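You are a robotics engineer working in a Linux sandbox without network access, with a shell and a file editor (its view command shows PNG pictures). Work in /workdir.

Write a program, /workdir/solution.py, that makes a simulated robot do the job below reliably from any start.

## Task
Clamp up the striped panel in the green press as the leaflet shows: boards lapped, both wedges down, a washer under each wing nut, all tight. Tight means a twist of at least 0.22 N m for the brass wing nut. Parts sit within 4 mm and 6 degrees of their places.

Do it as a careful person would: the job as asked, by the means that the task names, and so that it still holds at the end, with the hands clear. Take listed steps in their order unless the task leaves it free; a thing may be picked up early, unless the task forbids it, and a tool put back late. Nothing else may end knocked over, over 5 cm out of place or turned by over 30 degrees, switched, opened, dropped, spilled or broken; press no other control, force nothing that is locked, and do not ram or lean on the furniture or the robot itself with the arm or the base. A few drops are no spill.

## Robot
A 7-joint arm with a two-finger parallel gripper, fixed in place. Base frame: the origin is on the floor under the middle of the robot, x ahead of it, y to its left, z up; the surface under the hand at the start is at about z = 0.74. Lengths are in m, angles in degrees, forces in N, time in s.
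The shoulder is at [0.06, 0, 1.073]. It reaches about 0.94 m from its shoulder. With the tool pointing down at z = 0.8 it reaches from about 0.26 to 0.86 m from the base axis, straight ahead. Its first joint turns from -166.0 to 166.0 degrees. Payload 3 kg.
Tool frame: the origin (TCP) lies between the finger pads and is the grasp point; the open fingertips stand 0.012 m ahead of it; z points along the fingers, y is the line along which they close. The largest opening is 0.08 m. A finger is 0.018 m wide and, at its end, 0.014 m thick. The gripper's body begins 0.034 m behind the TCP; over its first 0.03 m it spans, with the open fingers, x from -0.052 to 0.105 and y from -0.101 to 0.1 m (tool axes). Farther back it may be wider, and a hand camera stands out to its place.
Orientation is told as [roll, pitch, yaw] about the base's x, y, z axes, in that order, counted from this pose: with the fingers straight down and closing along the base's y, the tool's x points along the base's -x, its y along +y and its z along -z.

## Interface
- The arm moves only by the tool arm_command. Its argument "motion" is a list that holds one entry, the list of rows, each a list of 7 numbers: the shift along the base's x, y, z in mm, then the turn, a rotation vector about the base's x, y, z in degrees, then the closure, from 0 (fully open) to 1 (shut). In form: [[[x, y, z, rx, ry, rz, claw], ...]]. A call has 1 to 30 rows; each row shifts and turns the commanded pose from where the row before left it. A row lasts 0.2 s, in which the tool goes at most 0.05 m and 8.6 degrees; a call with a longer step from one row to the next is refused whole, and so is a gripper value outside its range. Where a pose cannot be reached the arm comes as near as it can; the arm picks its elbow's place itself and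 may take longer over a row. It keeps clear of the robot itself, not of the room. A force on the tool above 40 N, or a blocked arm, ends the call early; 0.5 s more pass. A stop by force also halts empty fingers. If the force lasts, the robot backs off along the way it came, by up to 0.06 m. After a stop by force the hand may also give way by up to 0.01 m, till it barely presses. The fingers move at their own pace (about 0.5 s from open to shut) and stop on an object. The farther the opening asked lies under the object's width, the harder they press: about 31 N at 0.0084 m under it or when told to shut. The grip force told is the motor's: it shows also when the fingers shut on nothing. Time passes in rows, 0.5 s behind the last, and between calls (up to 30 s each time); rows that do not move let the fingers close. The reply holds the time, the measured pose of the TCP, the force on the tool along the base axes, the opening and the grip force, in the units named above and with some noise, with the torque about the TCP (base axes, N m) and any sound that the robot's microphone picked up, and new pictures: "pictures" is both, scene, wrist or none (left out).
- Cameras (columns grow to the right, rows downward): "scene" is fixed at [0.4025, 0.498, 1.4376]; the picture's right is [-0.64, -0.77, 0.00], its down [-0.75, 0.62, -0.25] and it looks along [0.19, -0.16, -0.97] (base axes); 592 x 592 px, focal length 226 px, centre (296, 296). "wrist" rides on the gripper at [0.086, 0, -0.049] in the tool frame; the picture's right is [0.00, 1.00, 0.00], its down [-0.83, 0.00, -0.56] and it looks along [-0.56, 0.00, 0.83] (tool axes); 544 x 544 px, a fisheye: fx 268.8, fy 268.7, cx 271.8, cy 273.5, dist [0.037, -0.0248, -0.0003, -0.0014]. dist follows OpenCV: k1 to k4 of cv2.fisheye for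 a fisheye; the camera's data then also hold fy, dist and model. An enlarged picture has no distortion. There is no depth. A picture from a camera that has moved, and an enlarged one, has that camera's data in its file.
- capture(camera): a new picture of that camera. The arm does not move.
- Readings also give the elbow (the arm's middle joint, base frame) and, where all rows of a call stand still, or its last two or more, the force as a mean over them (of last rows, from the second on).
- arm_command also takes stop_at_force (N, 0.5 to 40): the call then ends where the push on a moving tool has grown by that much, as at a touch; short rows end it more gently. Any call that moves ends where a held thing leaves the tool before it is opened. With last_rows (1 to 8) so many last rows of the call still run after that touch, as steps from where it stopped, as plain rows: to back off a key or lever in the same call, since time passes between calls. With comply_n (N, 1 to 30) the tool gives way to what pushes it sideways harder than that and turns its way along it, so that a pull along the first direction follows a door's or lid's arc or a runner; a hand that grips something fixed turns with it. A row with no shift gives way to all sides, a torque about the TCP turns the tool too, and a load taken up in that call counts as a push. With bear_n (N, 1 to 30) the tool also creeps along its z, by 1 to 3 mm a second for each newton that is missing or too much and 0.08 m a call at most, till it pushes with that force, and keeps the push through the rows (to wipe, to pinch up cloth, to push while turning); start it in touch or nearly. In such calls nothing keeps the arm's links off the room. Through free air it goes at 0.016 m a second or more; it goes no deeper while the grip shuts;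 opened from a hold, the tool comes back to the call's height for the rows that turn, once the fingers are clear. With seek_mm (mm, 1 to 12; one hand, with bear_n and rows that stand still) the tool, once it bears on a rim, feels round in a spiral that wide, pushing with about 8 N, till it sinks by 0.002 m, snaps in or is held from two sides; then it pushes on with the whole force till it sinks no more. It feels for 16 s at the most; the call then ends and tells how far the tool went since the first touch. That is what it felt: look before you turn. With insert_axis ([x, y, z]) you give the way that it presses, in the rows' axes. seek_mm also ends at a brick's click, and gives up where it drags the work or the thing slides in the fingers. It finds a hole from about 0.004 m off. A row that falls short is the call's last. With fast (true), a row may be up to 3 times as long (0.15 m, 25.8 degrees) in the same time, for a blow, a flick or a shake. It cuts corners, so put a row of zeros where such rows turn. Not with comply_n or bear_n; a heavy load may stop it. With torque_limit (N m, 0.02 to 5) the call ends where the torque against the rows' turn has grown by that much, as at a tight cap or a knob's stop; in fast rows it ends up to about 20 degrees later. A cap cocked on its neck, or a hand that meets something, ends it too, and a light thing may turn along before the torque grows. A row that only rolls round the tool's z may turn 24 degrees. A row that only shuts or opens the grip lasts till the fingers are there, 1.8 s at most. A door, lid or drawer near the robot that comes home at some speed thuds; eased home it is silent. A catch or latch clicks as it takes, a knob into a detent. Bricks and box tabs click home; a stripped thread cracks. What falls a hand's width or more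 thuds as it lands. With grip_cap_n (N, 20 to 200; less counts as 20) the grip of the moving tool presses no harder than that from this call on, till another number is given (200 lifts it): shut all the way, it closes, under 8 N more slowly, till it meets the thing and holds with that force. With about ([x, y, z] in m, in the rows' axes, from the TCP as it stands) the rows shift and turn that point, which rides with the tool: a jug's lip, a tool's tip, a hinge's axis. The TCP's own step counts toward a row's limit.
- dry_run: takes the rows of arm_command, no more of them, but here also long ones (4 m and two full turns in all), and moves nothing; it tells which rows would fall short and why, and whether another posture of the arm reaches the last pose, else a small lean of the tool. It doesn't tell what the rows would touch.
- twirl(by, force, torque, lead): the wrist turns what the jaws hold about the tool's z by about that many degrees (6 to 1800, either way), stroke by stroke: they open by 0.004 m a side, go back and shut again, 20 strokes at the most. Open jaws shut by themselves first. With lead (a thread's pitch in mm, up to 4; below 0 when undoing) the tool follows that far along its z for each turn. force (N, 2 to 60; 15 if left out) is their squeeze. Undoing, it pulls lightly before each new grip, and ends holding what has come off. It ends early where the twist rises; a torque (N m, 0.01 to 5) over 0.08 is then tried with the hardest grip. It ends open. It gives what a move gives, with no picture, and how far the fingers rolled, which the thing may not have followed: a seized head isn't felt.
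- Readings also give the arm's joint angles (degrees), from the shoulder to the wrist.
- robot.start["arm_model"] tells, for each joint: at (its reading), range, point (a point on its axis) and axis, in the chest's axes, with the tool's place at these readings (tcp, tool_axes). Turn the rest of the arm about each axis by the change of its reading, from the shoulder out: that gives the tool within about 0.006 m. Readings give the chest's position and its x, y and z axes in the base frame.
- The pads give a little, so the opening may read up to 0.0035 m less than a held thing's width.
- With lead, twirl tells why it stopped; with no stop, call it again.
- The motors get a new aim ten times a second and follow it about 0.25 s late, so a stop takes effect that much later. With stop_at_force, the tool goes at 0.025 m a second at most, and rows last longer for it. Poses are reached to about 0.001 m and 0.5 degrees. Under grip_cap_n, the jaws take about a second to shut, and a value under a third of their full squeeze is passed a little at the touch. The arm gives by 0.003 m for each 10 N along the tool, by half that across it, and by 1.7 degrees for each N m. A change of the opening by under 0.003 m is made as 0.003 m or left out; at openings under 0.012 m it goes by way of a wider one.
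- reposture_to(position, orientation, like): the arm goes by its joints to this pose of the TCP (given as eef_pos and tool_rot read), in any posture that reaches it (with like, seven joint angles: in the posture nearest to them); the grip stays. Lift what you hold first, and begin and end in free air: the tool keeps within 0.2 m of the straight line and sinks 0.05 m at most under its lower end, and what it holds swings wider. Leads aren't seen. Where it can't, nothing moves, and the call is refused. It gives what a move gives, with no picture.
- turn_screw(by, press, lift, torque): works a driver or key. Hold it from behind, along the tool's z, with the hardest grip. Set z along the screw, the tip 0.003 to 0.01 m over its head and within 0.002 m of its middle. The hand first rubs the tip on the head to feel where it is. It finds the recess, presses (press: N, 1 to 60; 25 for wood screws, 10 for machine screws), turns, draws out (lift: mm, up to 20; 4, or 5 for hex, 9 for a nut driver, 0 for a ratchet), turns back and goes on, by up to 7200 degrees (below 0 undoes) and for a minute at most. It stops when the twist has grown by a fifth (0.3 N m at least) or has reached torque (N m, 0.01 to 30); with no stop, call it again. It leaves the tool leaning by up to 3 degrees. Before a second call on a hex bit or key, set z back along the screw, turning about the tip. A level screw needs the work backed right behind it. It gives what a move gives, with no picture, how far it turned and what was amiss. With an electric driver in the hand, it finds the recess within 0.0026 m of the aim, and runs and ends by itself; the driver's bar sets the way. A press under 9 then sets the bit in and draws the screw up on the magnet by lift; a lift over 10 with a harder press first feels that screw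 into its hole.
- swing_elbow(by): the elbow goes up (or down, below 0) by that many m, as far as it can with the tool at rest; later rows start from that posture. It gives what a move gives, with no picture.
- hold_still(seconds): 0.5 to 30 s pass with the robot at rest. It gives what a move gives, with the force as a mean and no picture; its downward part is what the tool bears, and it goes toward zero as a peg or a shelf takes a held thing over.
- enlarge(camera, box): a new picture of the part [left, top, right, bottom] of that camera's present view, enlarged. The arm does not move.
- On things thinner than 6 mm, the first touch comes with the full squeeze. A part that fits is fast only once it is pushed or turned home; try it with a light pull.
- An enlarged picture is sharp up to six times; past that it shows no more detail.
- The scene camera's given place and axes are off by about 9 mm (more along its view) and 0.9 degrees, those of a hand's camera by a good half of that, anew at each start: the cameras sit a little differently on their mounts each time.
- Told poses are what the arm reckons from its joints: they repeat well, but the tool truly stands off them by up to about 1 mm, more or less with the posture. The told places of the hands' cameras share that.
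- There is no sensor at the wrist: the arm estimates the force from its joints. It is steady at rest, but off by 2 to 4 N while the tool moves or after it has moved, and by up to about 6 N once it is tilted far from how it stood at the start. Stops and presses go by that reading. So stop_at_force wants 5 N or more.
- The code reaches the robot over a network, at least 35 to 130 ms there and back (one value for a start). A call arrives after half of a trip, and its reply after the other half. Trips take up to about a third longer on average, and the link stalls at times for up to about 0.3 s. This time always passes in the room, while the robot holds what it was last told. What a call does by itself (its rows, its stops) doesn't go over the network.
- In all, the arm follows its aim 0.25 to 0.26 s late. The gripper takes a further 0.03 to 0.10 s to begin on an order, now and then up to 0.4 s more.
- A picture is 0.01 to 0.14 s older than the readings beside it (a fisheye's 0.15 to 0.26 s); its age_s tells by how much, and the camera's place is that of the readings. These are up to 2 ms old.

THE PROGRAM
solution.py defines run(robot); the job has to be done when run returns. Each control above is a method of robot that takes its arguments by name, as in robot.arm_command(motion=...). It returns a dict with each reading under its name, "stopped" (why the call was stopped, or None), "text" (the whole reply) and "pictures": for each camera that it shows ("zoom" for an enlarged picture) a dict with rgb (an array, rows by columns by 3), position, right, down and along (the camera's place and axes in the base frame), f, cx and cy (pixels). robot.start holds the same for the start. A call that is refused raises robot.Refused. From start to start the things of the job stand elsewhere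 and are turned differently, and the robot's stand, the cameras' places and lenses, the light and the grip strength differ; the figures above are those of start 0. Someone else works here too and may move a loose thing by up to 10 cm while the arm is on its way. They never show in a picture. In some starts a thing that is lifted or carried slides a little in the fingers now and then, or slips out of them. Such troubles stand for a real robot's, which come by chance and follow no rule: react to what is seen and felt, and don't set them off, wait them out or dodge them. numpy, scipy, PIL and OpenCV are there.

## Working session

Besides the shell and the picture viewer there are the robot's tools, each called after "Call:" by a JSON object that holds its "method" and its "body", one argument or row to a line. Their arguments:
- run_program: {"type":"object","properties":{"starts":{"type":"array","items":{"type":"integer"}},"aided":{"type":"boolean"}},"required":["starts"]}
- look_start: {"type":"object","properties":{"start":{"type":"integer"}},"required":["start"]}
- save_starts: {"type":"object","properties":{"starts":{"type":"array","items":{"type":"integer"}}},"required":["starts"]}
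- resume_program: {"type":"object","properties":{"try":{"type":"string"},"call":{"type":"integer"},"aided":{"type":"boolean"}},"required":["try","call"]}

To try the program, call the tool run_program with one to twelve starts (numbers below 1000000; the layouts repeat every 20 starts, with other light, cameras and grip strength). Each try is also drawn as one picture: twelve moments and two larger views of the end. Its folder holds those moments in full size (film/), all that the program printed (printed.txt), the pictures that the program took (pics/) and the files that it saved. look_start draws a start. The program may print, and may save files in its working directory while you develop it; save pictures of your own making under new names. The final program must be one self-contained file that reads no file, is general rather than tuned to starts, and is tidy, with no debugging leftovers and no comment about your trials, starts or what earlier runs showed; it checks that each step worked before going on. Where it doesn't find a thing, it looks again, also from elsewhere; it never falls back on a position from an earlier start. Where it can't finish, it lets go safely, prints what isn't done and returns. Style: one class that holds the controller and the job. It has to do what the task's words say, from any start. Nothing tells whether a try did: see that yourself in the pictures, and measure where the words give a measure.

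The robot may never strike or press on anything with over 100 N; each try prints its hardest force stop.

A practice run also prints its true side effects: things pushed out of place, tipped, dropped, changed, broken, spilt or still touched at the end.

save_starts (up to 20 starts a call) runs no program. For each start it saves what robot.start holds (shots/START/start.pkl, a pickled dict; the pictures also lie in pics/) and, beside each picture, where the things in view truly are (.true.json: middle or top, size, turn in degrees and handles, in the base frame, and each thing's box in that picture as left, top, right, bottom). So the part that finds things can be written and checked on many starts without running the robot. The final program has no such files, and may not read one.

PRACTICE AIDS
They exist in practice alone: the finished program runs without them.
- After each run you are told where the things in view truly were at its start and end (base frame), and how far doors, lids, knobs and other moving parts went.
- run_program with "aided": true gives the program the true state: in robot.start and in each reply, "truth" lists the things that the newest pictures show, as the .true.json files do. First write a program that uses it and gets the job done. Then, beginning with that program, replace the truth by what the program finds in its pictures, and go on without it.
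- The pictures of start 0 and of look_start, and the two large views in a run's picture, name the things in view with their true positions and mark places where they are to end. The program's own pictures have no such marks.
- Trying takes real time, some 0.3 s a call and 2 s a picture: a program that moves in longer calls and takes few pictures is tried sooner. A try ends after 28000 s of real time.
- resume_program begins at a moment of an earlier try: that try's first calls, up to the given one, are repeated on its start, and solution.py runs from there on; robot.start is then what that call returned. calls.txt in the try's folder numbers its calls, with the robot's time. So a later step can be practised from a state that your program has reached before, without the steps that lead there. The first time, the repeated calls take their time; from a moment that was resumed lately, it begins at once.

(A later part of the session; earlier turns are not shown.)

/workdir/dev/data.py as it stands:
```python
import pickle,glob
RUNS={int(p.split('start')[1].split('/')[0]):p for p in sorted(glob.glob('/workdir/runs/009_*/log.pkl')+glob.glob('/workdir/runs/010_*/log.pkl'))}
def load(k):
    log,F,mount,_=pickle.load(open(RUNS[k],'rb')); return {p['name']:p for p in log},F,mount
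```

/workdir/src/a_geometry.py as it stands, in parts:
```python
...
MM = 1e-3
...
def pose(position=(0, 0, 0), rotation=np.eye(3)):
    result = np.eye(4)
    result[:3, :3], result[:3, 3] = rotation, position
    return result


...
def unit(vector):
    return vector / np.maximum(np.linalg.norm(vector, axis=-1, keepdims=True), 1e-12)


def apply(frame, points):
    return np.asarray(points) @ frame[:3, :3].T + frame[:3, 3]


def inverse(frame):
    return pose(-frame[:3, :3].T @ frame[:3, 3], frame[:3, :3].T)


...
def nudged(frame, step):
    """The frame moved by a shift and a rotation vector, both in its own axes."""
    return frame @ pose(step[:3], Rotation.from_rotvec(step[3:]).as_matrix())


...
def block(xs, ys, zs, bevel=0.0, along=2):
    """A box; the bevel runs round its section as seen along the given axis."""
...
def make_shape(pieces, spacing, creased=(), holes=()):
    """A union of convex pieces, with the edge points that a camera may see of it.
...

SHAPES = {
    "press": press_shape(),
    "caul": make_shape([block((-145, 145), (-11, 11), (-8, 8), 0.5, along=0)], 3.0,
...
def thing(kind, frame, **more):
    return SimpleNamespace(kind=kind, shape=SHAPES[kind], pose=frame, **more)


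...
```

View /tmp/a.png

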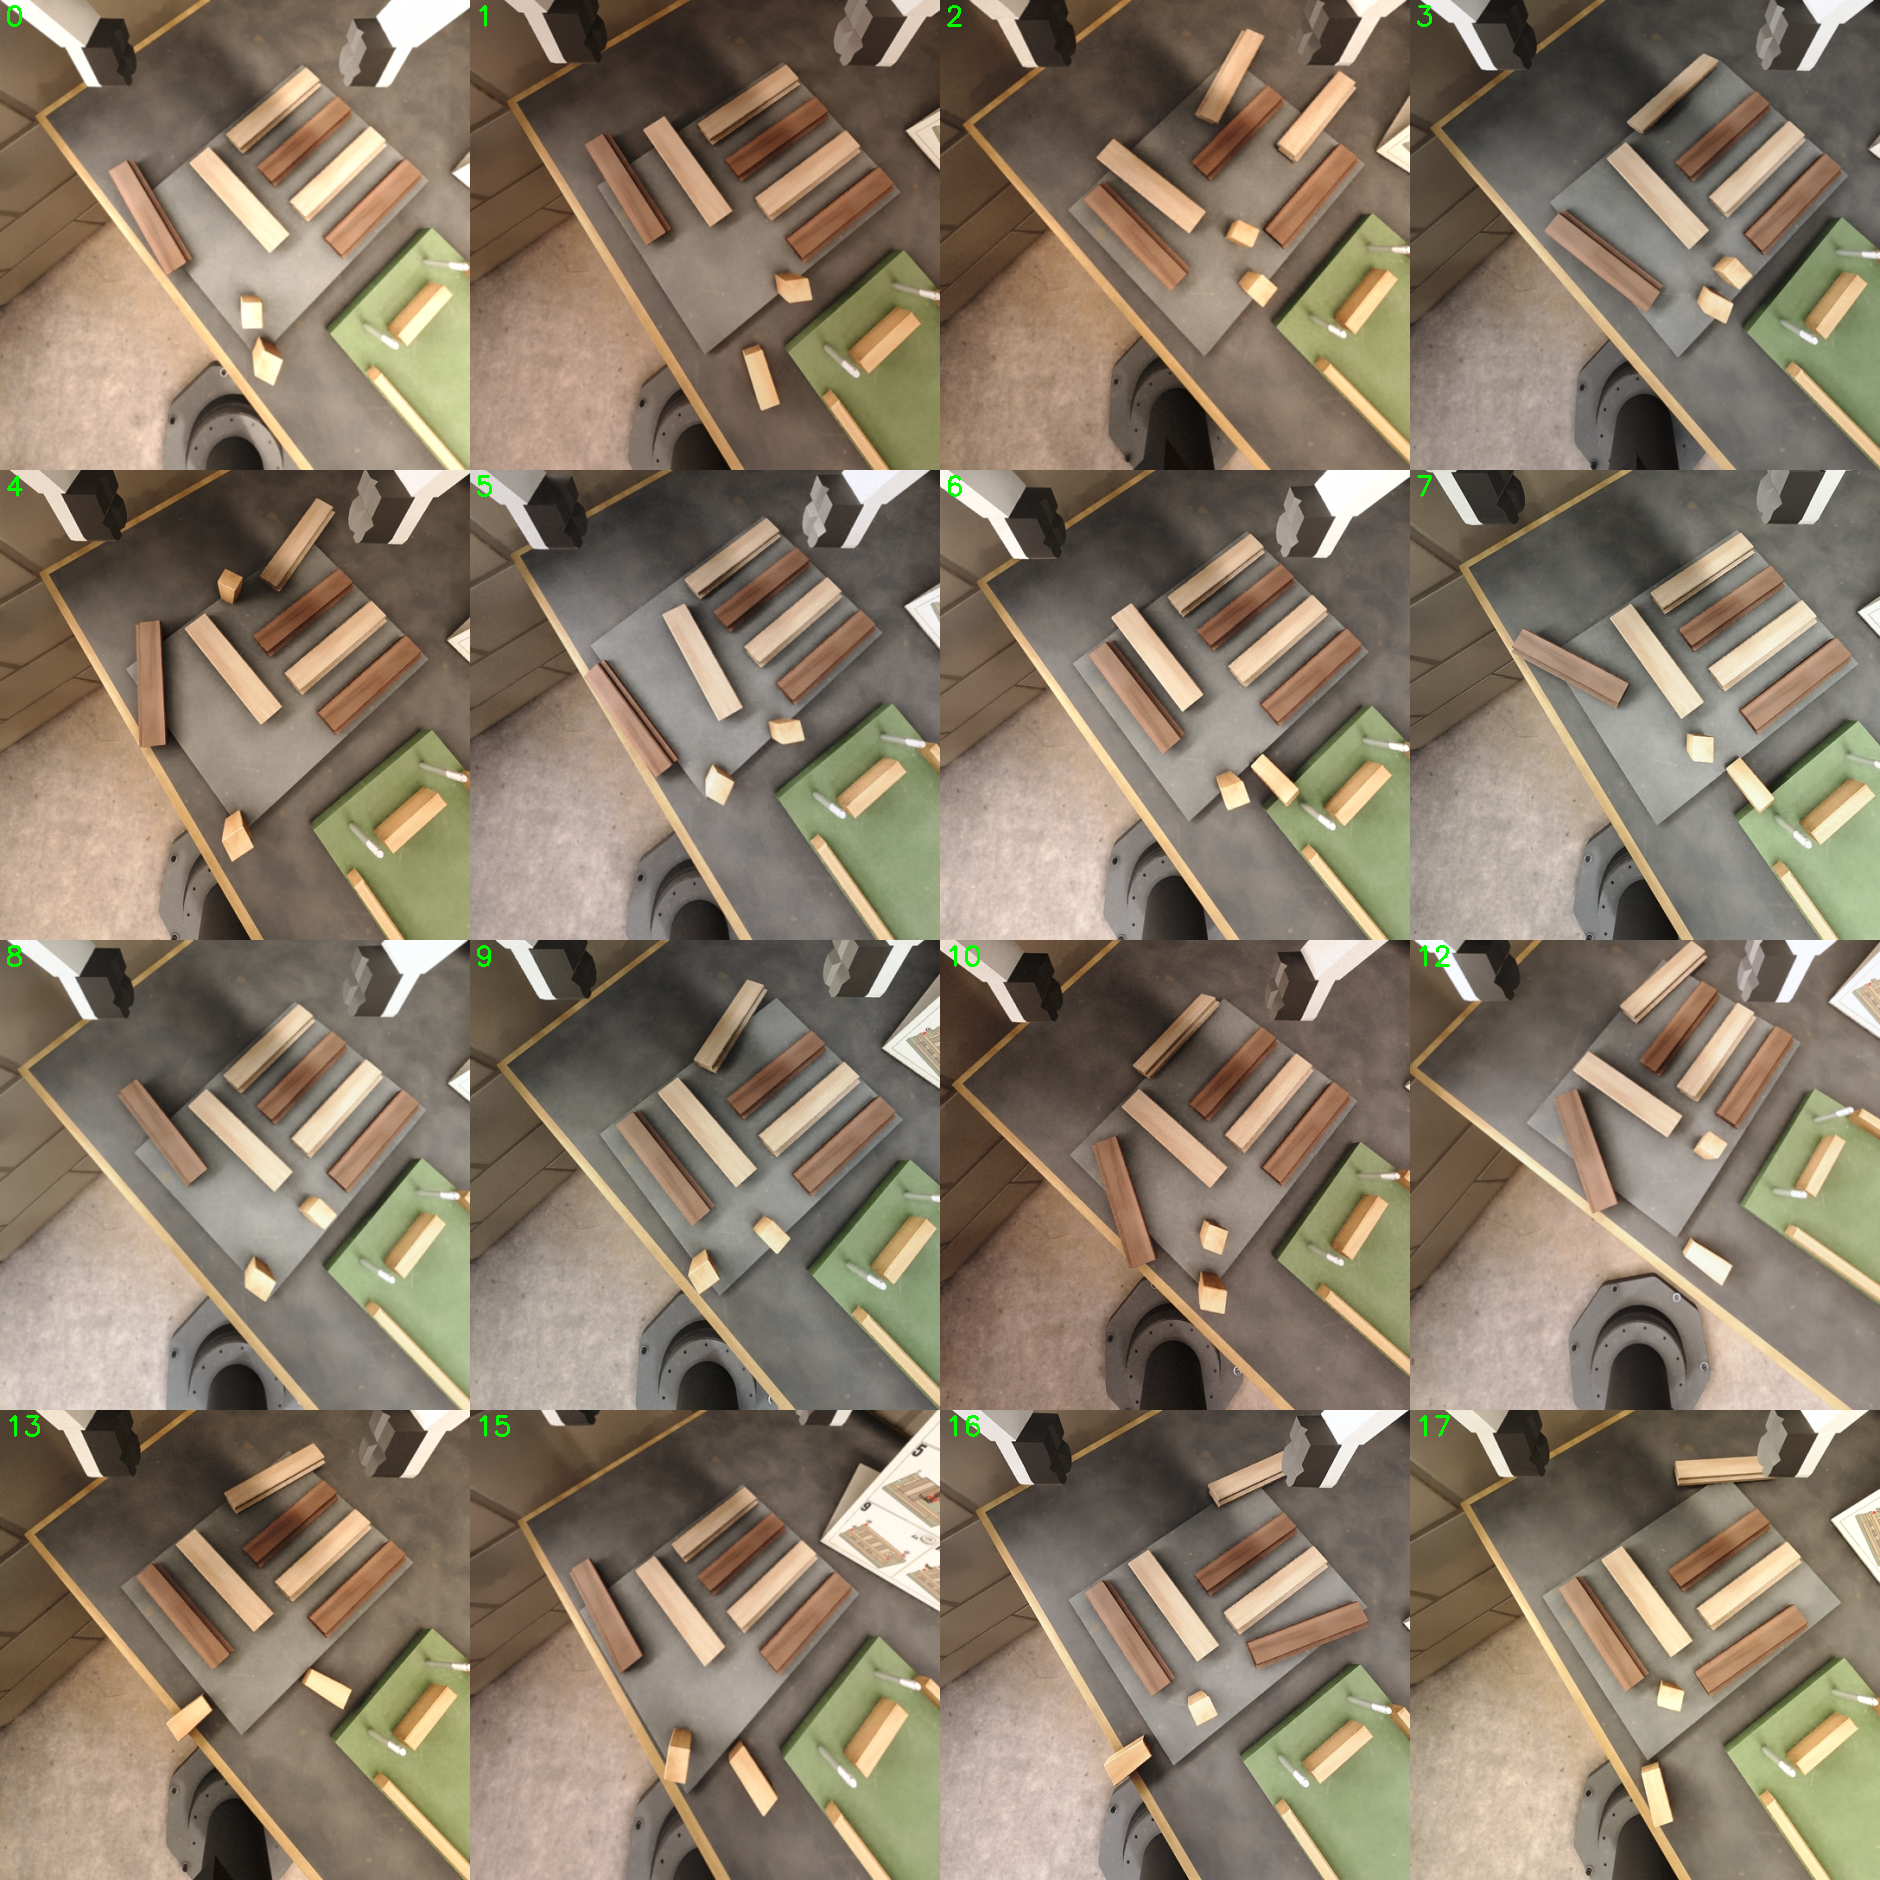

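View /tmp/b.png

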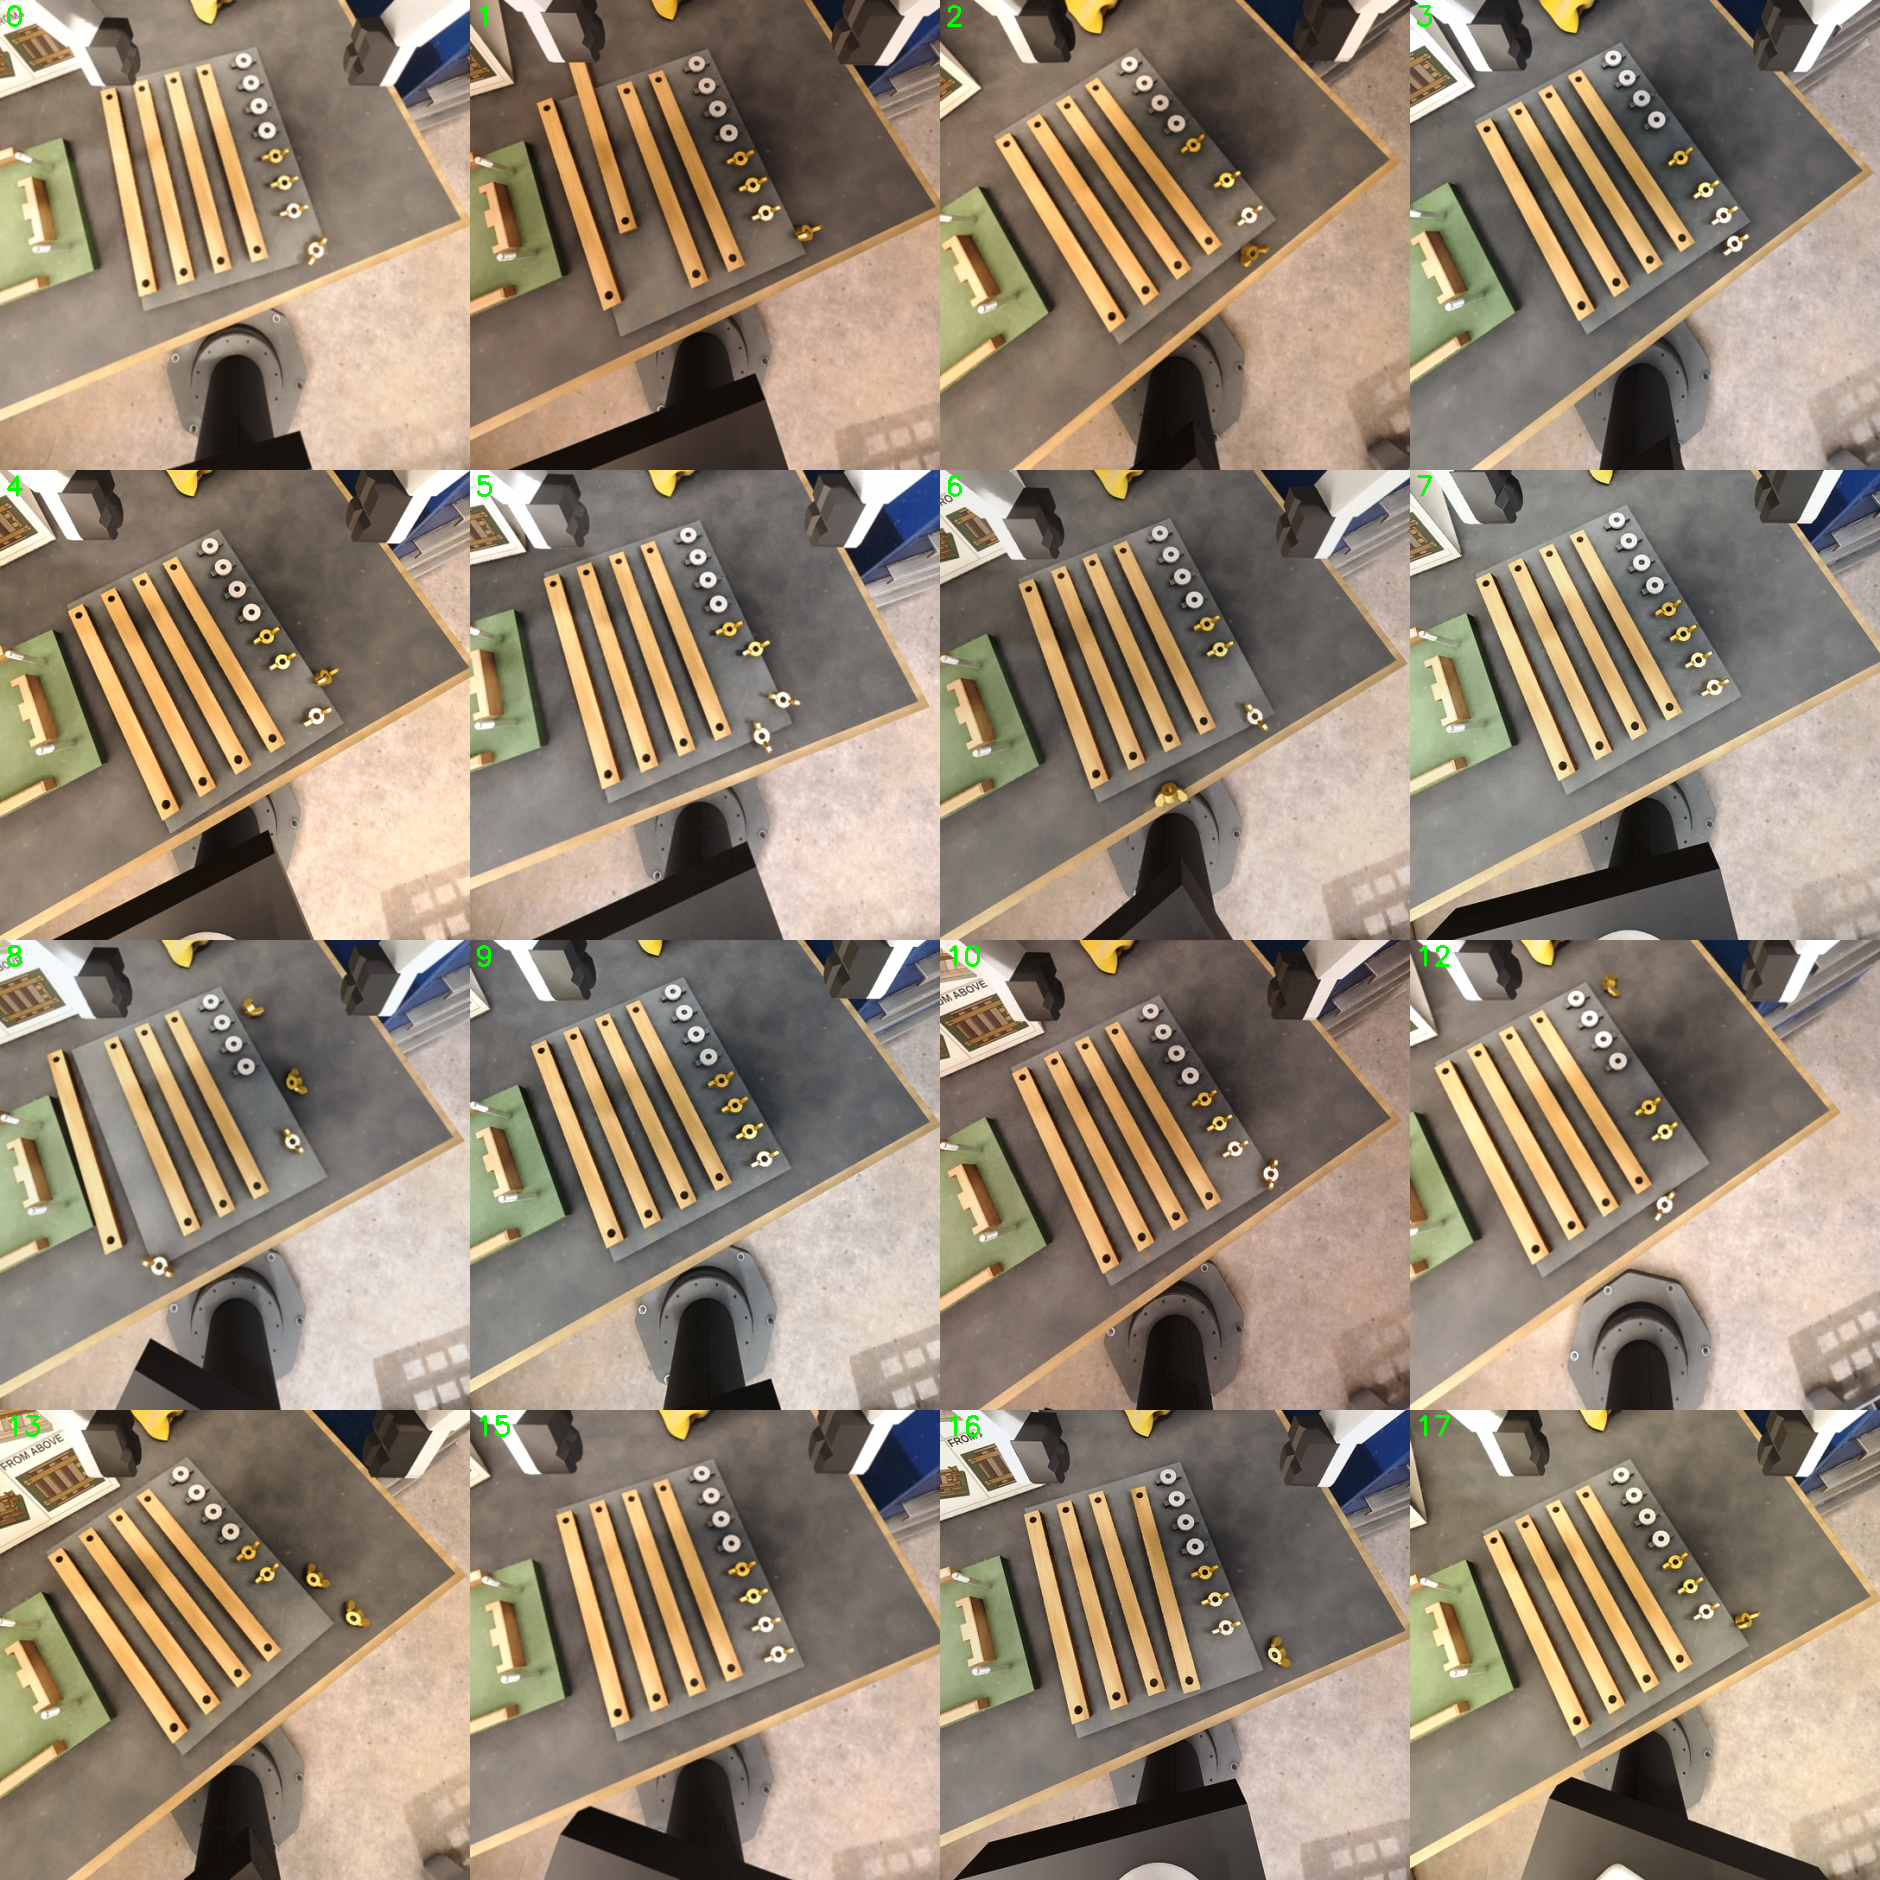

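```bash
cd /workdir && python3 - <<'E'
import sys; sys.path.insert(0,'dev')
from data import *
import numpy as np, cv2
rows=[]
for k in (0,5):
    L,F,m=load(k); rows.append(np.hstack([L[n]['rgb'][...,::-1] for n in('F0','F0.5','F1')]))
cv2.imwrite('/tmp/a.png',np.vstack(rows))
for n in('F0','F0.5','F1','P0'): print({k:v for k,v in L[n].items() if k!='rgb'})
print(m.round(4))
E
```

```text
{'position': array([0.2876, 0.2069, 0.9281]), 'right': array([-0.0033,  1.    ,  0.0016]), 'down': array([0.8276, 0.0019, 0.5613]), 'along': array([ 0.5613,  0.0031, -0.8276]), 'f': 294.0, 'cx': 271.4, 'cy': 118.0, 'age_s': 0.236, 'name': 'F0', 'box': [102, 268.0, 442, 470], 'opening': 0.08, 'q': [49.6, -6.4, -17.1, 160.6, -4.1, 25.7, 36.1], 'tcp': [0.3737, 0.2069, 0.878], 'rot': [0.0, 0.1, 0.2]}
{'position': array([0.2876, 0.2069, 0.9281]), 'right': array([-0.0033,  1.    ,  0.0016]), 'down': array([0.8276, 0.0019, 0.5613]), 'along': array([ 0.5613,  0.0031, -0.8276]), 'f': 474.5, 'cx': 272.6, 'cy': 21.5, 'age_s': 0.221, 'name': 'F0.5', 'box': [154.5, 299.5, 389.5, 470], 'opening': 0.04, 'q': [49.6, -6.4, -17.1, 160.6, -4.1, 25.7, 36.1], 'tcp': [0.3737, 0.2069, 0.878], 'rot': [0.0, 0.1, 0.2]}
{'position': array([0.2876, 0.2069, 0.9281]), 'right': array([-0.0033,  1.    ,  0.0016]), 'down': array([0.8276, 0.0019, 0.5613]), 'along': array([ 0.5613,  0.0031, -0.8276]), 'f': 792.5, 'cx': 271.1, 'cy': -172.0, 'age_s': 0.229, 'name': 'F1', 'box': [207, 331.0, 337, 470], 'opening': 0.0, 'q': [49.6, -6.4, -17.1, 160.6, -4.1, 25.7, 36.1], 'tcp': [0.3737, 0.2069, 0.878], 'rot': [0.0, 0.1, 0.2]}
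{'position': array([0.4137, 0.206 , 1.0981]), 'right': array([0.0034, 1.    , 0.0021]), 'down': array([ 0.9689, -0.0038,  0.2473]), 'along': array([ 0.2473,  0.0012, -0.9689]), 'f': 401.0, 'cx': 275.8, 'cy': 302.3, 'age_s': 0.217, 'name': 'P0', 'box': [np.float64(116.96945862447743), np.float64(165.0208136809356), np.float64(424.98073657249944), np.float64(350.9487431665052)], 'opening': 0.08, 'q': [44.4, -0.2, -21.3, 124.0, 8.0, 74.8, 20.0], 'tcp': [0.4777, 0.2055, 1.0221], 'rot': [0.1, 20.0, -0.2]}
[[ 3.000e-04 -8.257e-01 -5.641e-01  8.620e-02]
 [ 1.000e+00 -4.000e-04  1.200e-03  2.000e-04]
 [-1.200e-03 -5.641e-01  8.257e-01 -4.990e-02]
 [ 0.000e+00  0.000e+00  0.000e+00  1.000e+00]]
```

View /tmp/a.png

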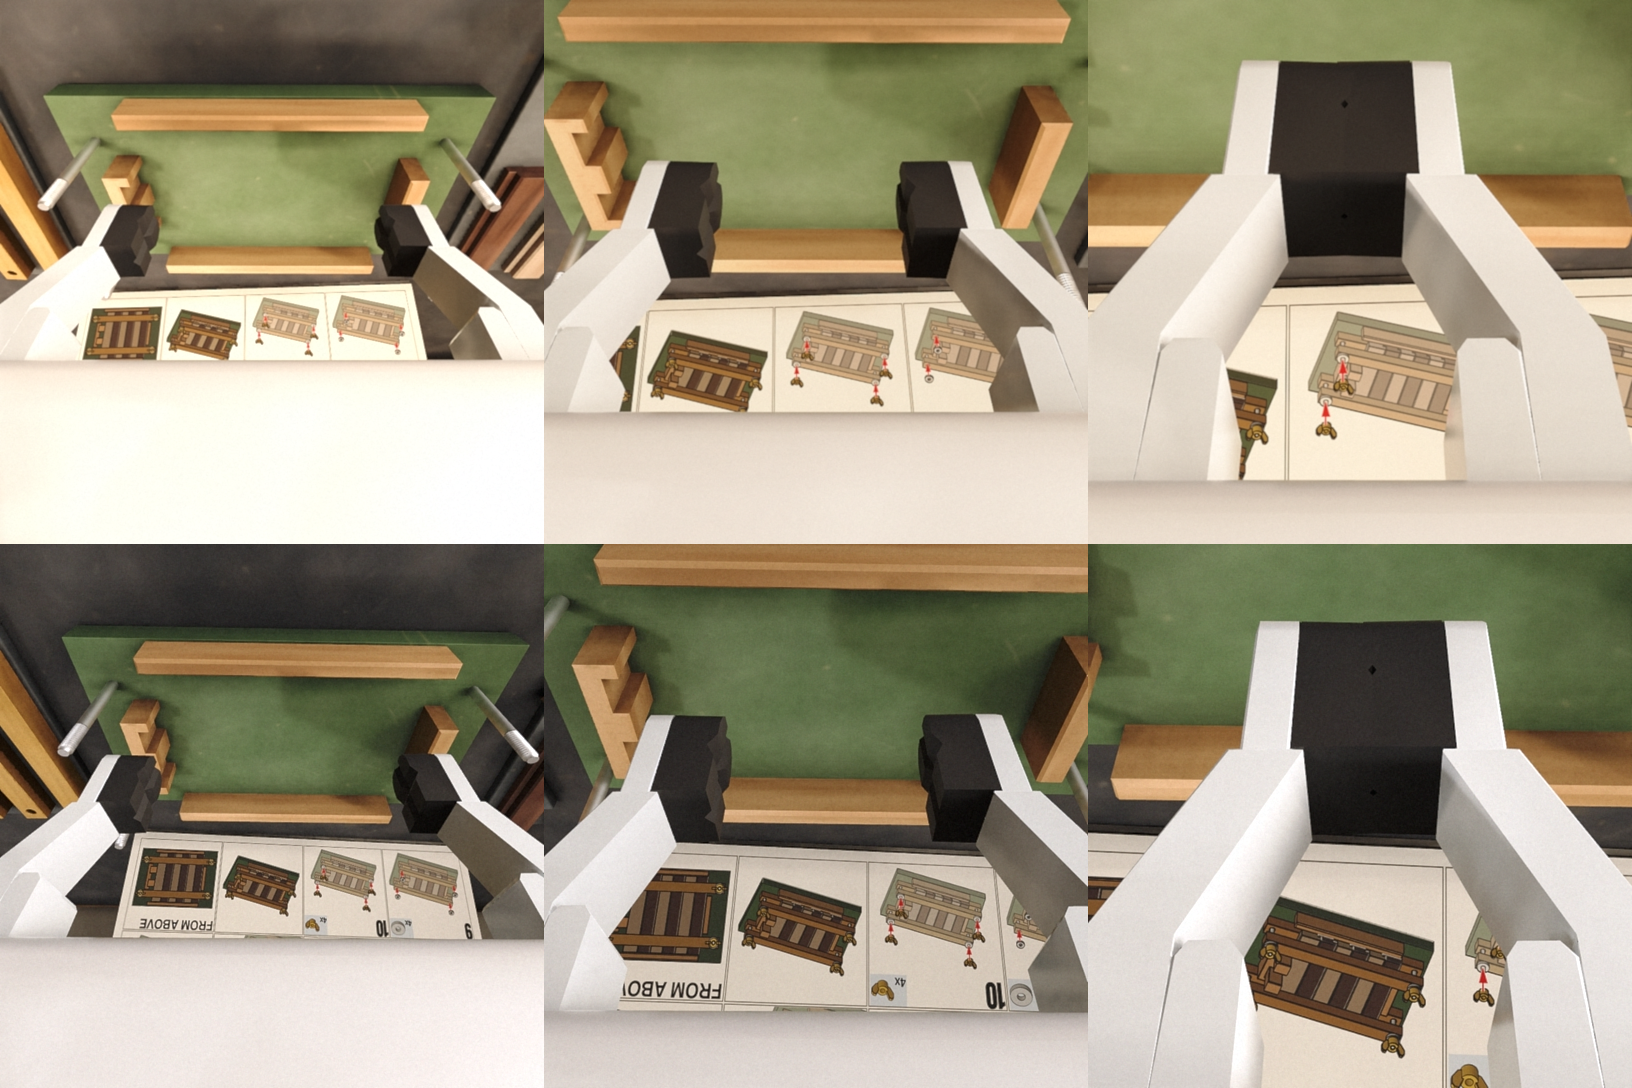

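```bash
cd /workdir && cat > src/b_vision.py <<'E'


# ---------------------------------------------------------------- pictures

COLOUR_AXES = np.array([[0.233, 1.5, -1.25], [0.233, 0, 2.5], [0.233, -1.5, -1.25]], np.float32)


def camera_pose(picture):
    axes = np.array([picture["right"], picture["down"], picture["along"]]).T
    return pose(picture["position"], Rotation.from_matrix(axes).as_matrix())


def picture_pixels(picture, local):
    """Where points given in a camera's own axes show in its picture, fisheye or not."""
    off_axis = np.maximum(np.linalg.norm(local[..., :2], axis=-1, keepdims=True), 1e-9)
    angle = np.arctan2(off_axis, local[..., 2:])
    if "dist" in picture:
        radius = angle * np.polyval([*picture["dist"][::-1], 1], angle ** 2)
    else:
        radius = np.tan(np.minimum(angle, 1.5))
    return local[..., :2] / off_axis * radius * picture["f"] + (picture["cx"], picture["cy"])


def make_view(picture, tool, mount, opening):
    """An enlarged picture of the wrist camera, with the hand's state when it was taken."""
    soft = np.sqrt(cv2.GaussianBlur(picture["rgb"].astype(np.float32), (0, 0), 0.7) + 4)
    return SimpleNamespace(rgb=picture["rgb"], colours=soft @ COLOUR_AXES, f=picture["f"],
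                           centre=np.array([picture["cx"], picture["cy"]]) - 0.5,
                           tool=tool, camera=tool @ mount, opening=opening)


def pixels(view, local):
    return local[..., :2] / np.maximum(local[..., 2:], MM) * view.f + view.centre


def project(view, points):
    return pixels(view, apply(inverse(view.camera), points))


def sample(image, where, outside=0):
    where = where.astype(np.float32)
    return cv2.remap(image, where[..., 0], where[..., 1], cv2.INTER_LINEAR,
                     borderValue=(outside,) * 4)


def hand_parts(tool, opening):
    fingers = [thing("finger", tool @ pose((0, side * opening / 2, 0), np.diag([1, side, 1])))
               for side in (1, -1)]
    return fingers + [thing("palm", tool)]


def hidden(points, eye, part, margin):
    """Which points lie behind a part, grown by the margin, as seen from the eye."""
    back = inverse(part.pose)
    points, eye = apply(back, points), apply(back, eye)
    result = np.zeros(len(points), bool)
    for faces in part.shape.planes:
        start = points @ faces[:, :3].T + faces[:, 3] - margin
        end = faces[:, :3] @ eye + faces[:, 3] - margin
        crossing = start / np.where(start == end, 1e-12, start - end)
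        enters = np.where(end < start, crossing, 0).max(1)
        leaves = np.where(end >= start, crossing, 1).min(1)
        result |= np.maximum(enters, 0) < np.minimum(leaves, 1)
    return result


def visible_edges(part, view, others=()):
    """The rows of a part's edges that a view should show."""
    edges = part.shape.edges
    eye = view.camera[:3, 3]
    to_eye = apply(inverse(part.pose), eye) - edges[:, :3]
    facing = [(edges[:, k:k + 3] * to_eye).sum(1) > 0 for k in (6, 9)]
    edges = edges[(facing[0] != facing[1]) | (facing[0] & (edges[:, 12] > 0))]
    where = project(view, apply(part.pose, edges[:, :3]))
    edges = edges[((where > 6) & (where < len(view.rgb) - 7)).all(1)]
    if part.kind == "finger":
        return edges
    for other in [part, *hand_parts(view.tool, view.opening), *others]:
        margin = -0.1 * MM if other is part else 0.3 * MM
        edges = edges[~hidden(apply(part.pose, edges[:, :3]), eye, other, margin)]
    return edges


def find_edges(view, where, normals, reach):
    """For each pixel, the offset along its normal to the likeliest edge, and that edge's strength."""
    offsets = np.linspace(-reach - 1, reach + 1, int(4 * min(reach, 8)) + 5)
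    lines = where[:, None] + normals[:, None] * offsets[:, None]
    across = normals[:, None, ::-1] * (1.5, -1.5)
    profile = sum(sample(view.colours, lines + k * across) for k in (-1, 0, 1)) / 3
    slope = np.linalg.norm(profile[:, 2:] - profile[:, :-2], axis=2)
    left, middle, right, offsets = slope[:, :-2], slope[:, 1:-1], slope[:, 2:], offsets[2:-2]
    merit = np.where((middle >= left) & (middle >= right), middle, 0)
    merit = np.sqrt(merit) * np.exp(-0.6 * (offsets / reach) ** 2)
    best = np.arange(len(where)), merit.argmax(1)
    bend = np.minimum(left[best] - 2 * middle[best] + right[best], -1e-6)
    fine = np.clip((left[best] - right[best]) / bend / 2, -1, 1) * (offsets[1] - offsets[0])
    return offsets[best[1]] + fine, np.where(merit[best] > 0, middle[best], 0)


def edge_equations(part, view, edges, reach):
    """Pixel offsets of a part's edges, their weights, and their slopes by part and camera pose."""
    relative = inverse(view.camera) @ part.pose
    local = apply(relative, edges[:, :3])
    where = pixels(view, local)
    along = unit(pixels(view, apply(relative, edges[:, :3] + edges[:, 3:6] * MM)) - where)
    normals = along[:, ::-1] * (-1, 1)
    offsets, strength = find_edges(view, where, normals, reach)
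    slope = np.c_[normals, -(normals * local[:, :2]).sum(1) / local[:, 2]] * view.f / local[:, 2:]
    own = slope @ relative[:3, :3]
    return (offsets, np.clip(strength / 0.6 - 0.3, 0, 1), np.c_[own, np.cross(edges[:, :3], own)],
            -np.c_[slope, np.cross(local, slope)])


def spread(millimetres, degrees):
    return np.r_[np.broadcast_to(millimetres, 3) * MM, np.radians(np.broadcast_to(degrees, 3))]


ARM_PLAY = spread(0.35, 0.1)


def fit(part, views, others=(), reach=6, doubt=spread(10, 20), play=ARM_PLAY, mount_doubt=None):
    """Moves a part's pose till its edges lie on those of the views.

    The edges are sought within reach (mm) at first. Doubt is how far the pose may be off, play
    how far each view's pose. With mount_doubt, the camera's mount is fitted as well, with the
    help of the fingers' edges. Sets part.support, the share of its edges that were found, and
    returns the mount's correction.
    """
    fixed = np.full(6, 1e-7)
    limits = np.r_[doubt, fixed if mount_doubt is None else mount_doubt, np.tile(play, len(views))]
    state, origin = np.zeros(len(limits)), part.pose
    views = [SimpleNamespace(**vars(view), told=view.camera) for view in views]
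    for share in (1, 0.7, 0.45, 0.25, 0.12, 0, 0):
        rows, offsets, weights, widths, found = [], [], [], [], []
        for index, view in enumerate(views):
            distance = max(np.linalg.norm(view.camera[:3, 3] - part.pose[:3, 3]), 0.08)
            width = np.clip(share * reach * MM * view.f / distance, 2, 40)
            targets = [part] + (hand_parts(view.tool, view.opening)[:2] if mount_doubt is not None else [])
            for target in targets:
                seen = view if target is part else SimpleNamespace(
                    **{**vars(view), "camera": nudged(view.told, state[6:12])})
                edges = visible_edges(target, seen, others)
                if not len(edges):
                    continue
                offset, weight, by_part, by_camera = edge_equations(target, seen, edges, width)
                row = np.zeros((len(edges), len(state)))
                row[:, 6:12] = by_camera
                if target is part:
                    row[:, :6], row[:, 12 + 6 * index:18 + 6 * index] = by_part, by_camera
                    found.append(weight * np.exp(-(offset / max(1, view.f / 900)) ** 2))
                rows.append(row), offsets.append(offset), weights.append(weight)
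                widths.append(np.full(len(edges), max(0.5, width / 4)))
        if not found:
            part.pose, part.support, part.edge_count = origin, 0.0, 0
            return np.zeros(6)
        rows, offsets, weights, widths = map(np.concatenate, (rows, offsets, weights, widths))
        step = np.zeros(len(state))
        for _ in range(4):
            trust = weights / (widths ** 2 + (offsets - rows @ step) ** 2) / 10
            weighted = rows.T * trust
            step = np.linalg.solve(weighted @ rows + np.diag(limits ** -2.0),
                                   weighted @ offsets - state / limits ** 2)
        state += step
        part.pose = nudged(part.pose, step[:6])
        for index, view in enumerate(views):
            view.camera = nudged(view.told, state[6:12] + state[12 + 6 * index:18 + 6 * index])
    found = np.concatenate(found)
    part.support, part.edge_count = found.mean(), len(found)
    return state[6:12]
E
python3 - <<'E'
s=open('/workdir/src/a_geometry.py').read()
s=s.replace('''SHAPES = {
''','''def finger_shape():
    """The finger on the +y side, with its pad's face on y = 0."""
    pieces = [block((-9, 9), (0, 14.5), (-12, 12)),
              [(x, y, z) for x in (-10.5, 10.5) for y, z in ((8, -8), (15, -8), (15, -26), (27, -26))],
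              block((-11, 11), (14, 28), (-36, -24))]
    return make_shape(pieces, 3.0)


SHAPES = {
    "finger": finger_shape(),
    "palm": make_shape([block((-30, 22), (-101, 101), (-100, -34))], 50),
''')
open('/workdir/src/a_geometry.py','w').write(s)
E
cat > dev/lib.py <<'E'
import sys,glob,pickle,time
sys.path.insert(0,'/workdir/dev')
for f in sorted(glob.glob('/workdir/src/[a-d]_*.py')): exec(compile(open(f).read(),f,'exec'))
from data import *
np.set_printoptions(precision=2,suppress=True,linewidth=160)
def views_of(L,mount,names,err=np.zeros(6)):
    return [make_view(L[n],camera_pose(L[n])@inverse(mount),nudged(mount,err),L[n]['opening']) for n in names]
def overlay(view,parts,others=(),col=(255,0,255),im=None):
    im=view.rgb[...,::-1].copy() if im is None else im
    for p in parts:
        e=visible_edges(p,view,[o for o in others if o is not p])
        for q in project(view,apply(p.pose,e[:,:3])): cv2.circle(im,tuple((q*16).round().astype(int).tolist()),12,col,-1,cv2.LINE_AA,4)
    return im
def sheet(ims,cols,name='/tmp/a.png',sz=None):
    ims=[cv2.resize(i,(sz,sz),interpolation=cv2.INTER_AREA) if sz else i for i in ims]
    while len(ims)%cols: ims.append(ims[0]*0)
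    cv2.imwrite(name,np.vstack([np.hstack(ims[i:i+cols]) for i in range(0,len(ims),cols)]))
def label(im,t): cv2.putText(im,str(t),(5,22),0,.7,(0,255,0),2); return im
def desc(T): return f"{T[:3,3]*1e3} rpy {Rotation.from_matrix(T[:3,:3]).as_euler('xyz',degrees=True)}"
E
cat > /tmp/t2.py <<'E'
exec(open('/workdir/dev/lib.py').read())
res={}
SHAPES['finger'].edges=SHAPES['finger'].edges[:0]
for k in sorted(RUNS):
    L,F,m=load(k); V=views_of(L,m,['P0','P1','P2','P3','P4','F0','F0.5']); t=time.time()
    p=thing('press',F); fit(p,V[:1],reach=25,doubt=spread((30,30,8),(1,1,6)))
    e=fit(p,V,reach=10,doubt=spread(10,(1,1,2)),mount_doubt=spread(5,.7))
    V=views_of(L,m,['P0','P1','P2','P3','P4','F0','F0.5'],e)
    e2=fit(p,V,reach=2,doubt=spread(10,(1,1,2)),mount_doubt=spread(5,.7))
    print(k,desc(p.pose),round(p.support,2),(e+e2)*1e3,e2*1e3,round(time.time()-t,1)); res[k]=(p.pose,e+e2)
    if k==5: sheet([overlay(v,[p]) for v in V[:6]],3)
pickle.dump(res,open('/tmp/cal.pkl','wb'))
E
python3 /tmp/t2.py
```

```text
0 [509.58 243.55 760.25] rpy [ -0.07  -0.02 -83.12] 0.84 [ 1.46  1.88 -7.67  3.53  0.43  0.64] [ 0.03  0.51 -0.75  0.24 -0.09  0.09] 1.5
1 [448.65 221.35 759.74] rpy [ -0.04  -0.01 -85.18] 0.86 [ 5.33 -1.92  5.57 -1.58 -3.15 -7.49] [ 0.02 -0.34  0.52 -0.12 -0.03 -0.18] 1.7
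2 [466.99  97.1  760.62] rpy [  0.06  -0.01 -86.35] 0.82 [ 2.94 -3.87  0.72 -4.26  8.36  1.15] [-0.01 -0.21  0.26 -0.16  0.12  0.06] 1.8
3 [477.53 117.42 760.81] rpy [ -0.1   -0.03 -84.18] 0.87 [-0.24 -1.01  1.29 -3.77 -3.24 -0.2 ] [ 0.01 -0.11  0.15 -0.08 -0.04  0.01] 1.7
4 [422.44 179.93 760.79] rpy [  0.     0.04 -86.68] 0.88 [ 0.26  0.07  2.3  -2.44  1.03 -8.58] [-0.04 -0.12  0.18 -0.07  0.13 -0.33] 1.4
5 [480.85 200.03 763.39] rpy [ -1.    -0.06 -91.65] 0.38 [  0.22   6.56  -2.35  12.83 -13.81   9.67] [ 0.35  1.02 -0.33  1.9  -1.84  0.04] 1.5
6 [485.23  75.8  760.52] rpy [ -0.02   0.02 -97.23] 0.88 [-1.27  4.49 -2.68  1.54 -1.31  5.6 ] [ 0.03  0.28 -0.39  0.14 -0.09  0.26] 1.5
7 [407.41 252.14 760.61] rpy [ -0.03  -0.06 -77.42] 0.88 [-4.02 -3.21  5.8   6.94 16.89 -5.44] [-0.15 -0.38  0.56 -0.09  0.51 -0.5 ] 1.2
8 [214.47 507.05 761.01] rpy [  0.1    0.01 -37.79] 0.82 [ 1.74  0.17 -3.23 -0.34 -2.67  8.88] [ 0.08  0.18 -0.28  0.06 -0.23  0.38] 1.4
9 [489.28 235.65 760.65] rpy [ -0.06  -0.04 -77.56] 0.88 [ 1.16 -3.28  4.78 -3.76  5.28  5.25] [ 0.01 -0.35  0.5  -0.18  0.03  0.19] 1.3
10 [329.92 428.44 760.13] rpy [  0.04   0.03 -44.07] 0.86 [-3.92  0.56 -6.45  6.22 -2.01  5.32] [-0.01  0.43 -0.64  0.2  -0.    0.05] 1.3
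12 [496.32 335.32 767.12] rpy [  2.75  -0.09 -58.49] 0.15 [  2.65  10.    -3.01  24.34 -25.79  20.76] [  4.42  -0.08  -0.45  -2.24 -14.    -3.68] 1.3
13 [472.58  78.63 760.39] rpy [  0.03  -0.   -89.56] 0.85 [ 5.8  -1.74  1.56 -1.79  2.51 -3.05] [ 0.04 -0.15  0.22 -0.07 -0.06  0.02] 1.4
15 [282.58 442.03 761.1 ] rpy [ -0.07  -0.03 -52.19] 0.84 [-3.03 -1.9   4.02 -2.99 -1.49  0.15] [-0.03 -0.31  0.44 -0.15  0.08 -0.05] 1.4
16 [414.56 264.77 759.  ] rpy [  0.05  -0.07 -80.85] 0.88 [ 0.16 -0.98 -2.13  3.24  2.02 -9.53] [-0.05  0.09 -0.14  0.08  0.15 -0.36] 1.7
17 [ 422.19 -193.45  761.21] rpy [  -0.05   -0.11 -135.6 ] 0.88 [ 2.83 -3.13 -5.1   4.96  2.15 -1.09] [ 0.02  0.18 -0.29  0.1  -0.01  0.02] 1.3
```

```bash
cd /workdir && cat > /tmp/t3.py <<'E'
exec(open('/workdir/dev/lib.py').read())
res=pickle.load(open('/tmp/cal.pkl','rb'))
# triangulate finger corners of start 5->use 0 : left/right fingers and openings act as stereo
k=0; L,F,m=load(k); V=views_of(L,m,['F0','F0.5','F1'],res[k][1])
ims=[]
for v,box in zip(V,((360,190,460,290),(340,150,490,300),(240,40,480,280))):
    x0,y0,x1,y1=box; s=720/(x1-x0); im=cv2.resize((255*(v.rgb[y0:y1,x0:x1,::-1]/255)**.55).astype(np.uint8),None,fx=s,fy=s,interpolation=cv2.INTER_CUBIC); ims.append(im[:720,:720])
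sheet(ims,3)
def tri(obs):
    A=[];b=[]
    for v,u,side in obs:
        C=inverse(v.tool)@v.camera; d=unit(C[:3,:3]@np.r_[(np.array(u)-v.centre)/v.f,1]); c=C[:3,3].copy()
        c[1]*=side; d[1]*=side; c[1]-=v.opening/2; P=np.eye(3)-np.outer(d,d); A.append(P); b.append(P@c)
    return np.linalg.lstsq(np.vstack(A),np.concatenate(b),rcond=None)[0]*1e3
for nm,a,b in (('tip pad/white',(191,62),(324,62)),('tip outer',(154,61),(362,61)),('step inner',(193,175),(317,175)),('step outer',(135,175),(388,175)),('pad rear',(199,256),(314,256)),('link rear',(199,256),(314,256))):
    C=inverse(V[2].tool)@V[2].camera
    for u in(a,b):
        d=C[:3,:3]@np.r_[(np.array(u)-V[2].centre)/V[2].f,1]; print(nm,[(C[:3,3]+d*(x-C[0,3])/d[0])*1e3 for x in(.009,.0105,-.009)])
E
python3 /tmp/t3.py
```

```text
tip pad/white [array([ 9.  , -8.37,  8.73]), array([10.5 , -8.18,  7.49]), array([ -9.  , -10.63,  23.61])]
tip pad/white [array([9.  , 8.26, 8.73]), array([10.5 ,  8.14,  7.49]), array([-9.  ,  9.75, 23.61])]
tip outer [array([  9.  , -13.01,   8.88]), array([ 10.5 , -12.73,   7.64]), array([ -9.  , -16.33,  23.8 ])]
tip outer [array([ 9.  , 13.03,  8.89]), array([10.5 , 12.82,  7.65]), array([-9. , 15.6, 23.8])]
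step inner [array([ 9.  , -6.86, -6.59]), array([10.5 , -6.7 , -7.54]), array([-9.  , -8.79,  4.82])]
step inner [array([ 9.  ,  6.65, -6.59]), array([10.5 ,  6.56, -7.54]), array([-9.  ,  7.78,  4.83])]
step outer [array([  9.  , -13.18,  -6.59]), array([ 10.5 , -12.9 ,  -7.54]), array([ -9.  , -16.54,   4.82])]
step outer [array([ 9.  , 14.39, -6.59]), array([10.5 , 14.15, -7.54]), array([-9.  , 17.27,  4.83])]
pad rear [array([  9.  ,  -5.55, -15.36]), array([ 10.5 ,  -5.41, -16.15]), array([-9.  , -7.18, -5.93])]
pad rear [array([  9.  ,   5.93, -15.36]), array([ 10.5 ,   5.85, -16.14]), array([-9.  ,  6.9 , -5.92])]
link rear [array([  9.  ,  -5.55, -15.36]), array([ 10.5 ,  -5.41, -16.15]), array([-9.  , -7.18, -5.93])]
link rear [array([  9.  ,   5.93, -15.36]), array([ 10.5 ,   5.85, -16.14]), array([-9.  ,  6.9 , -5.92])]
```

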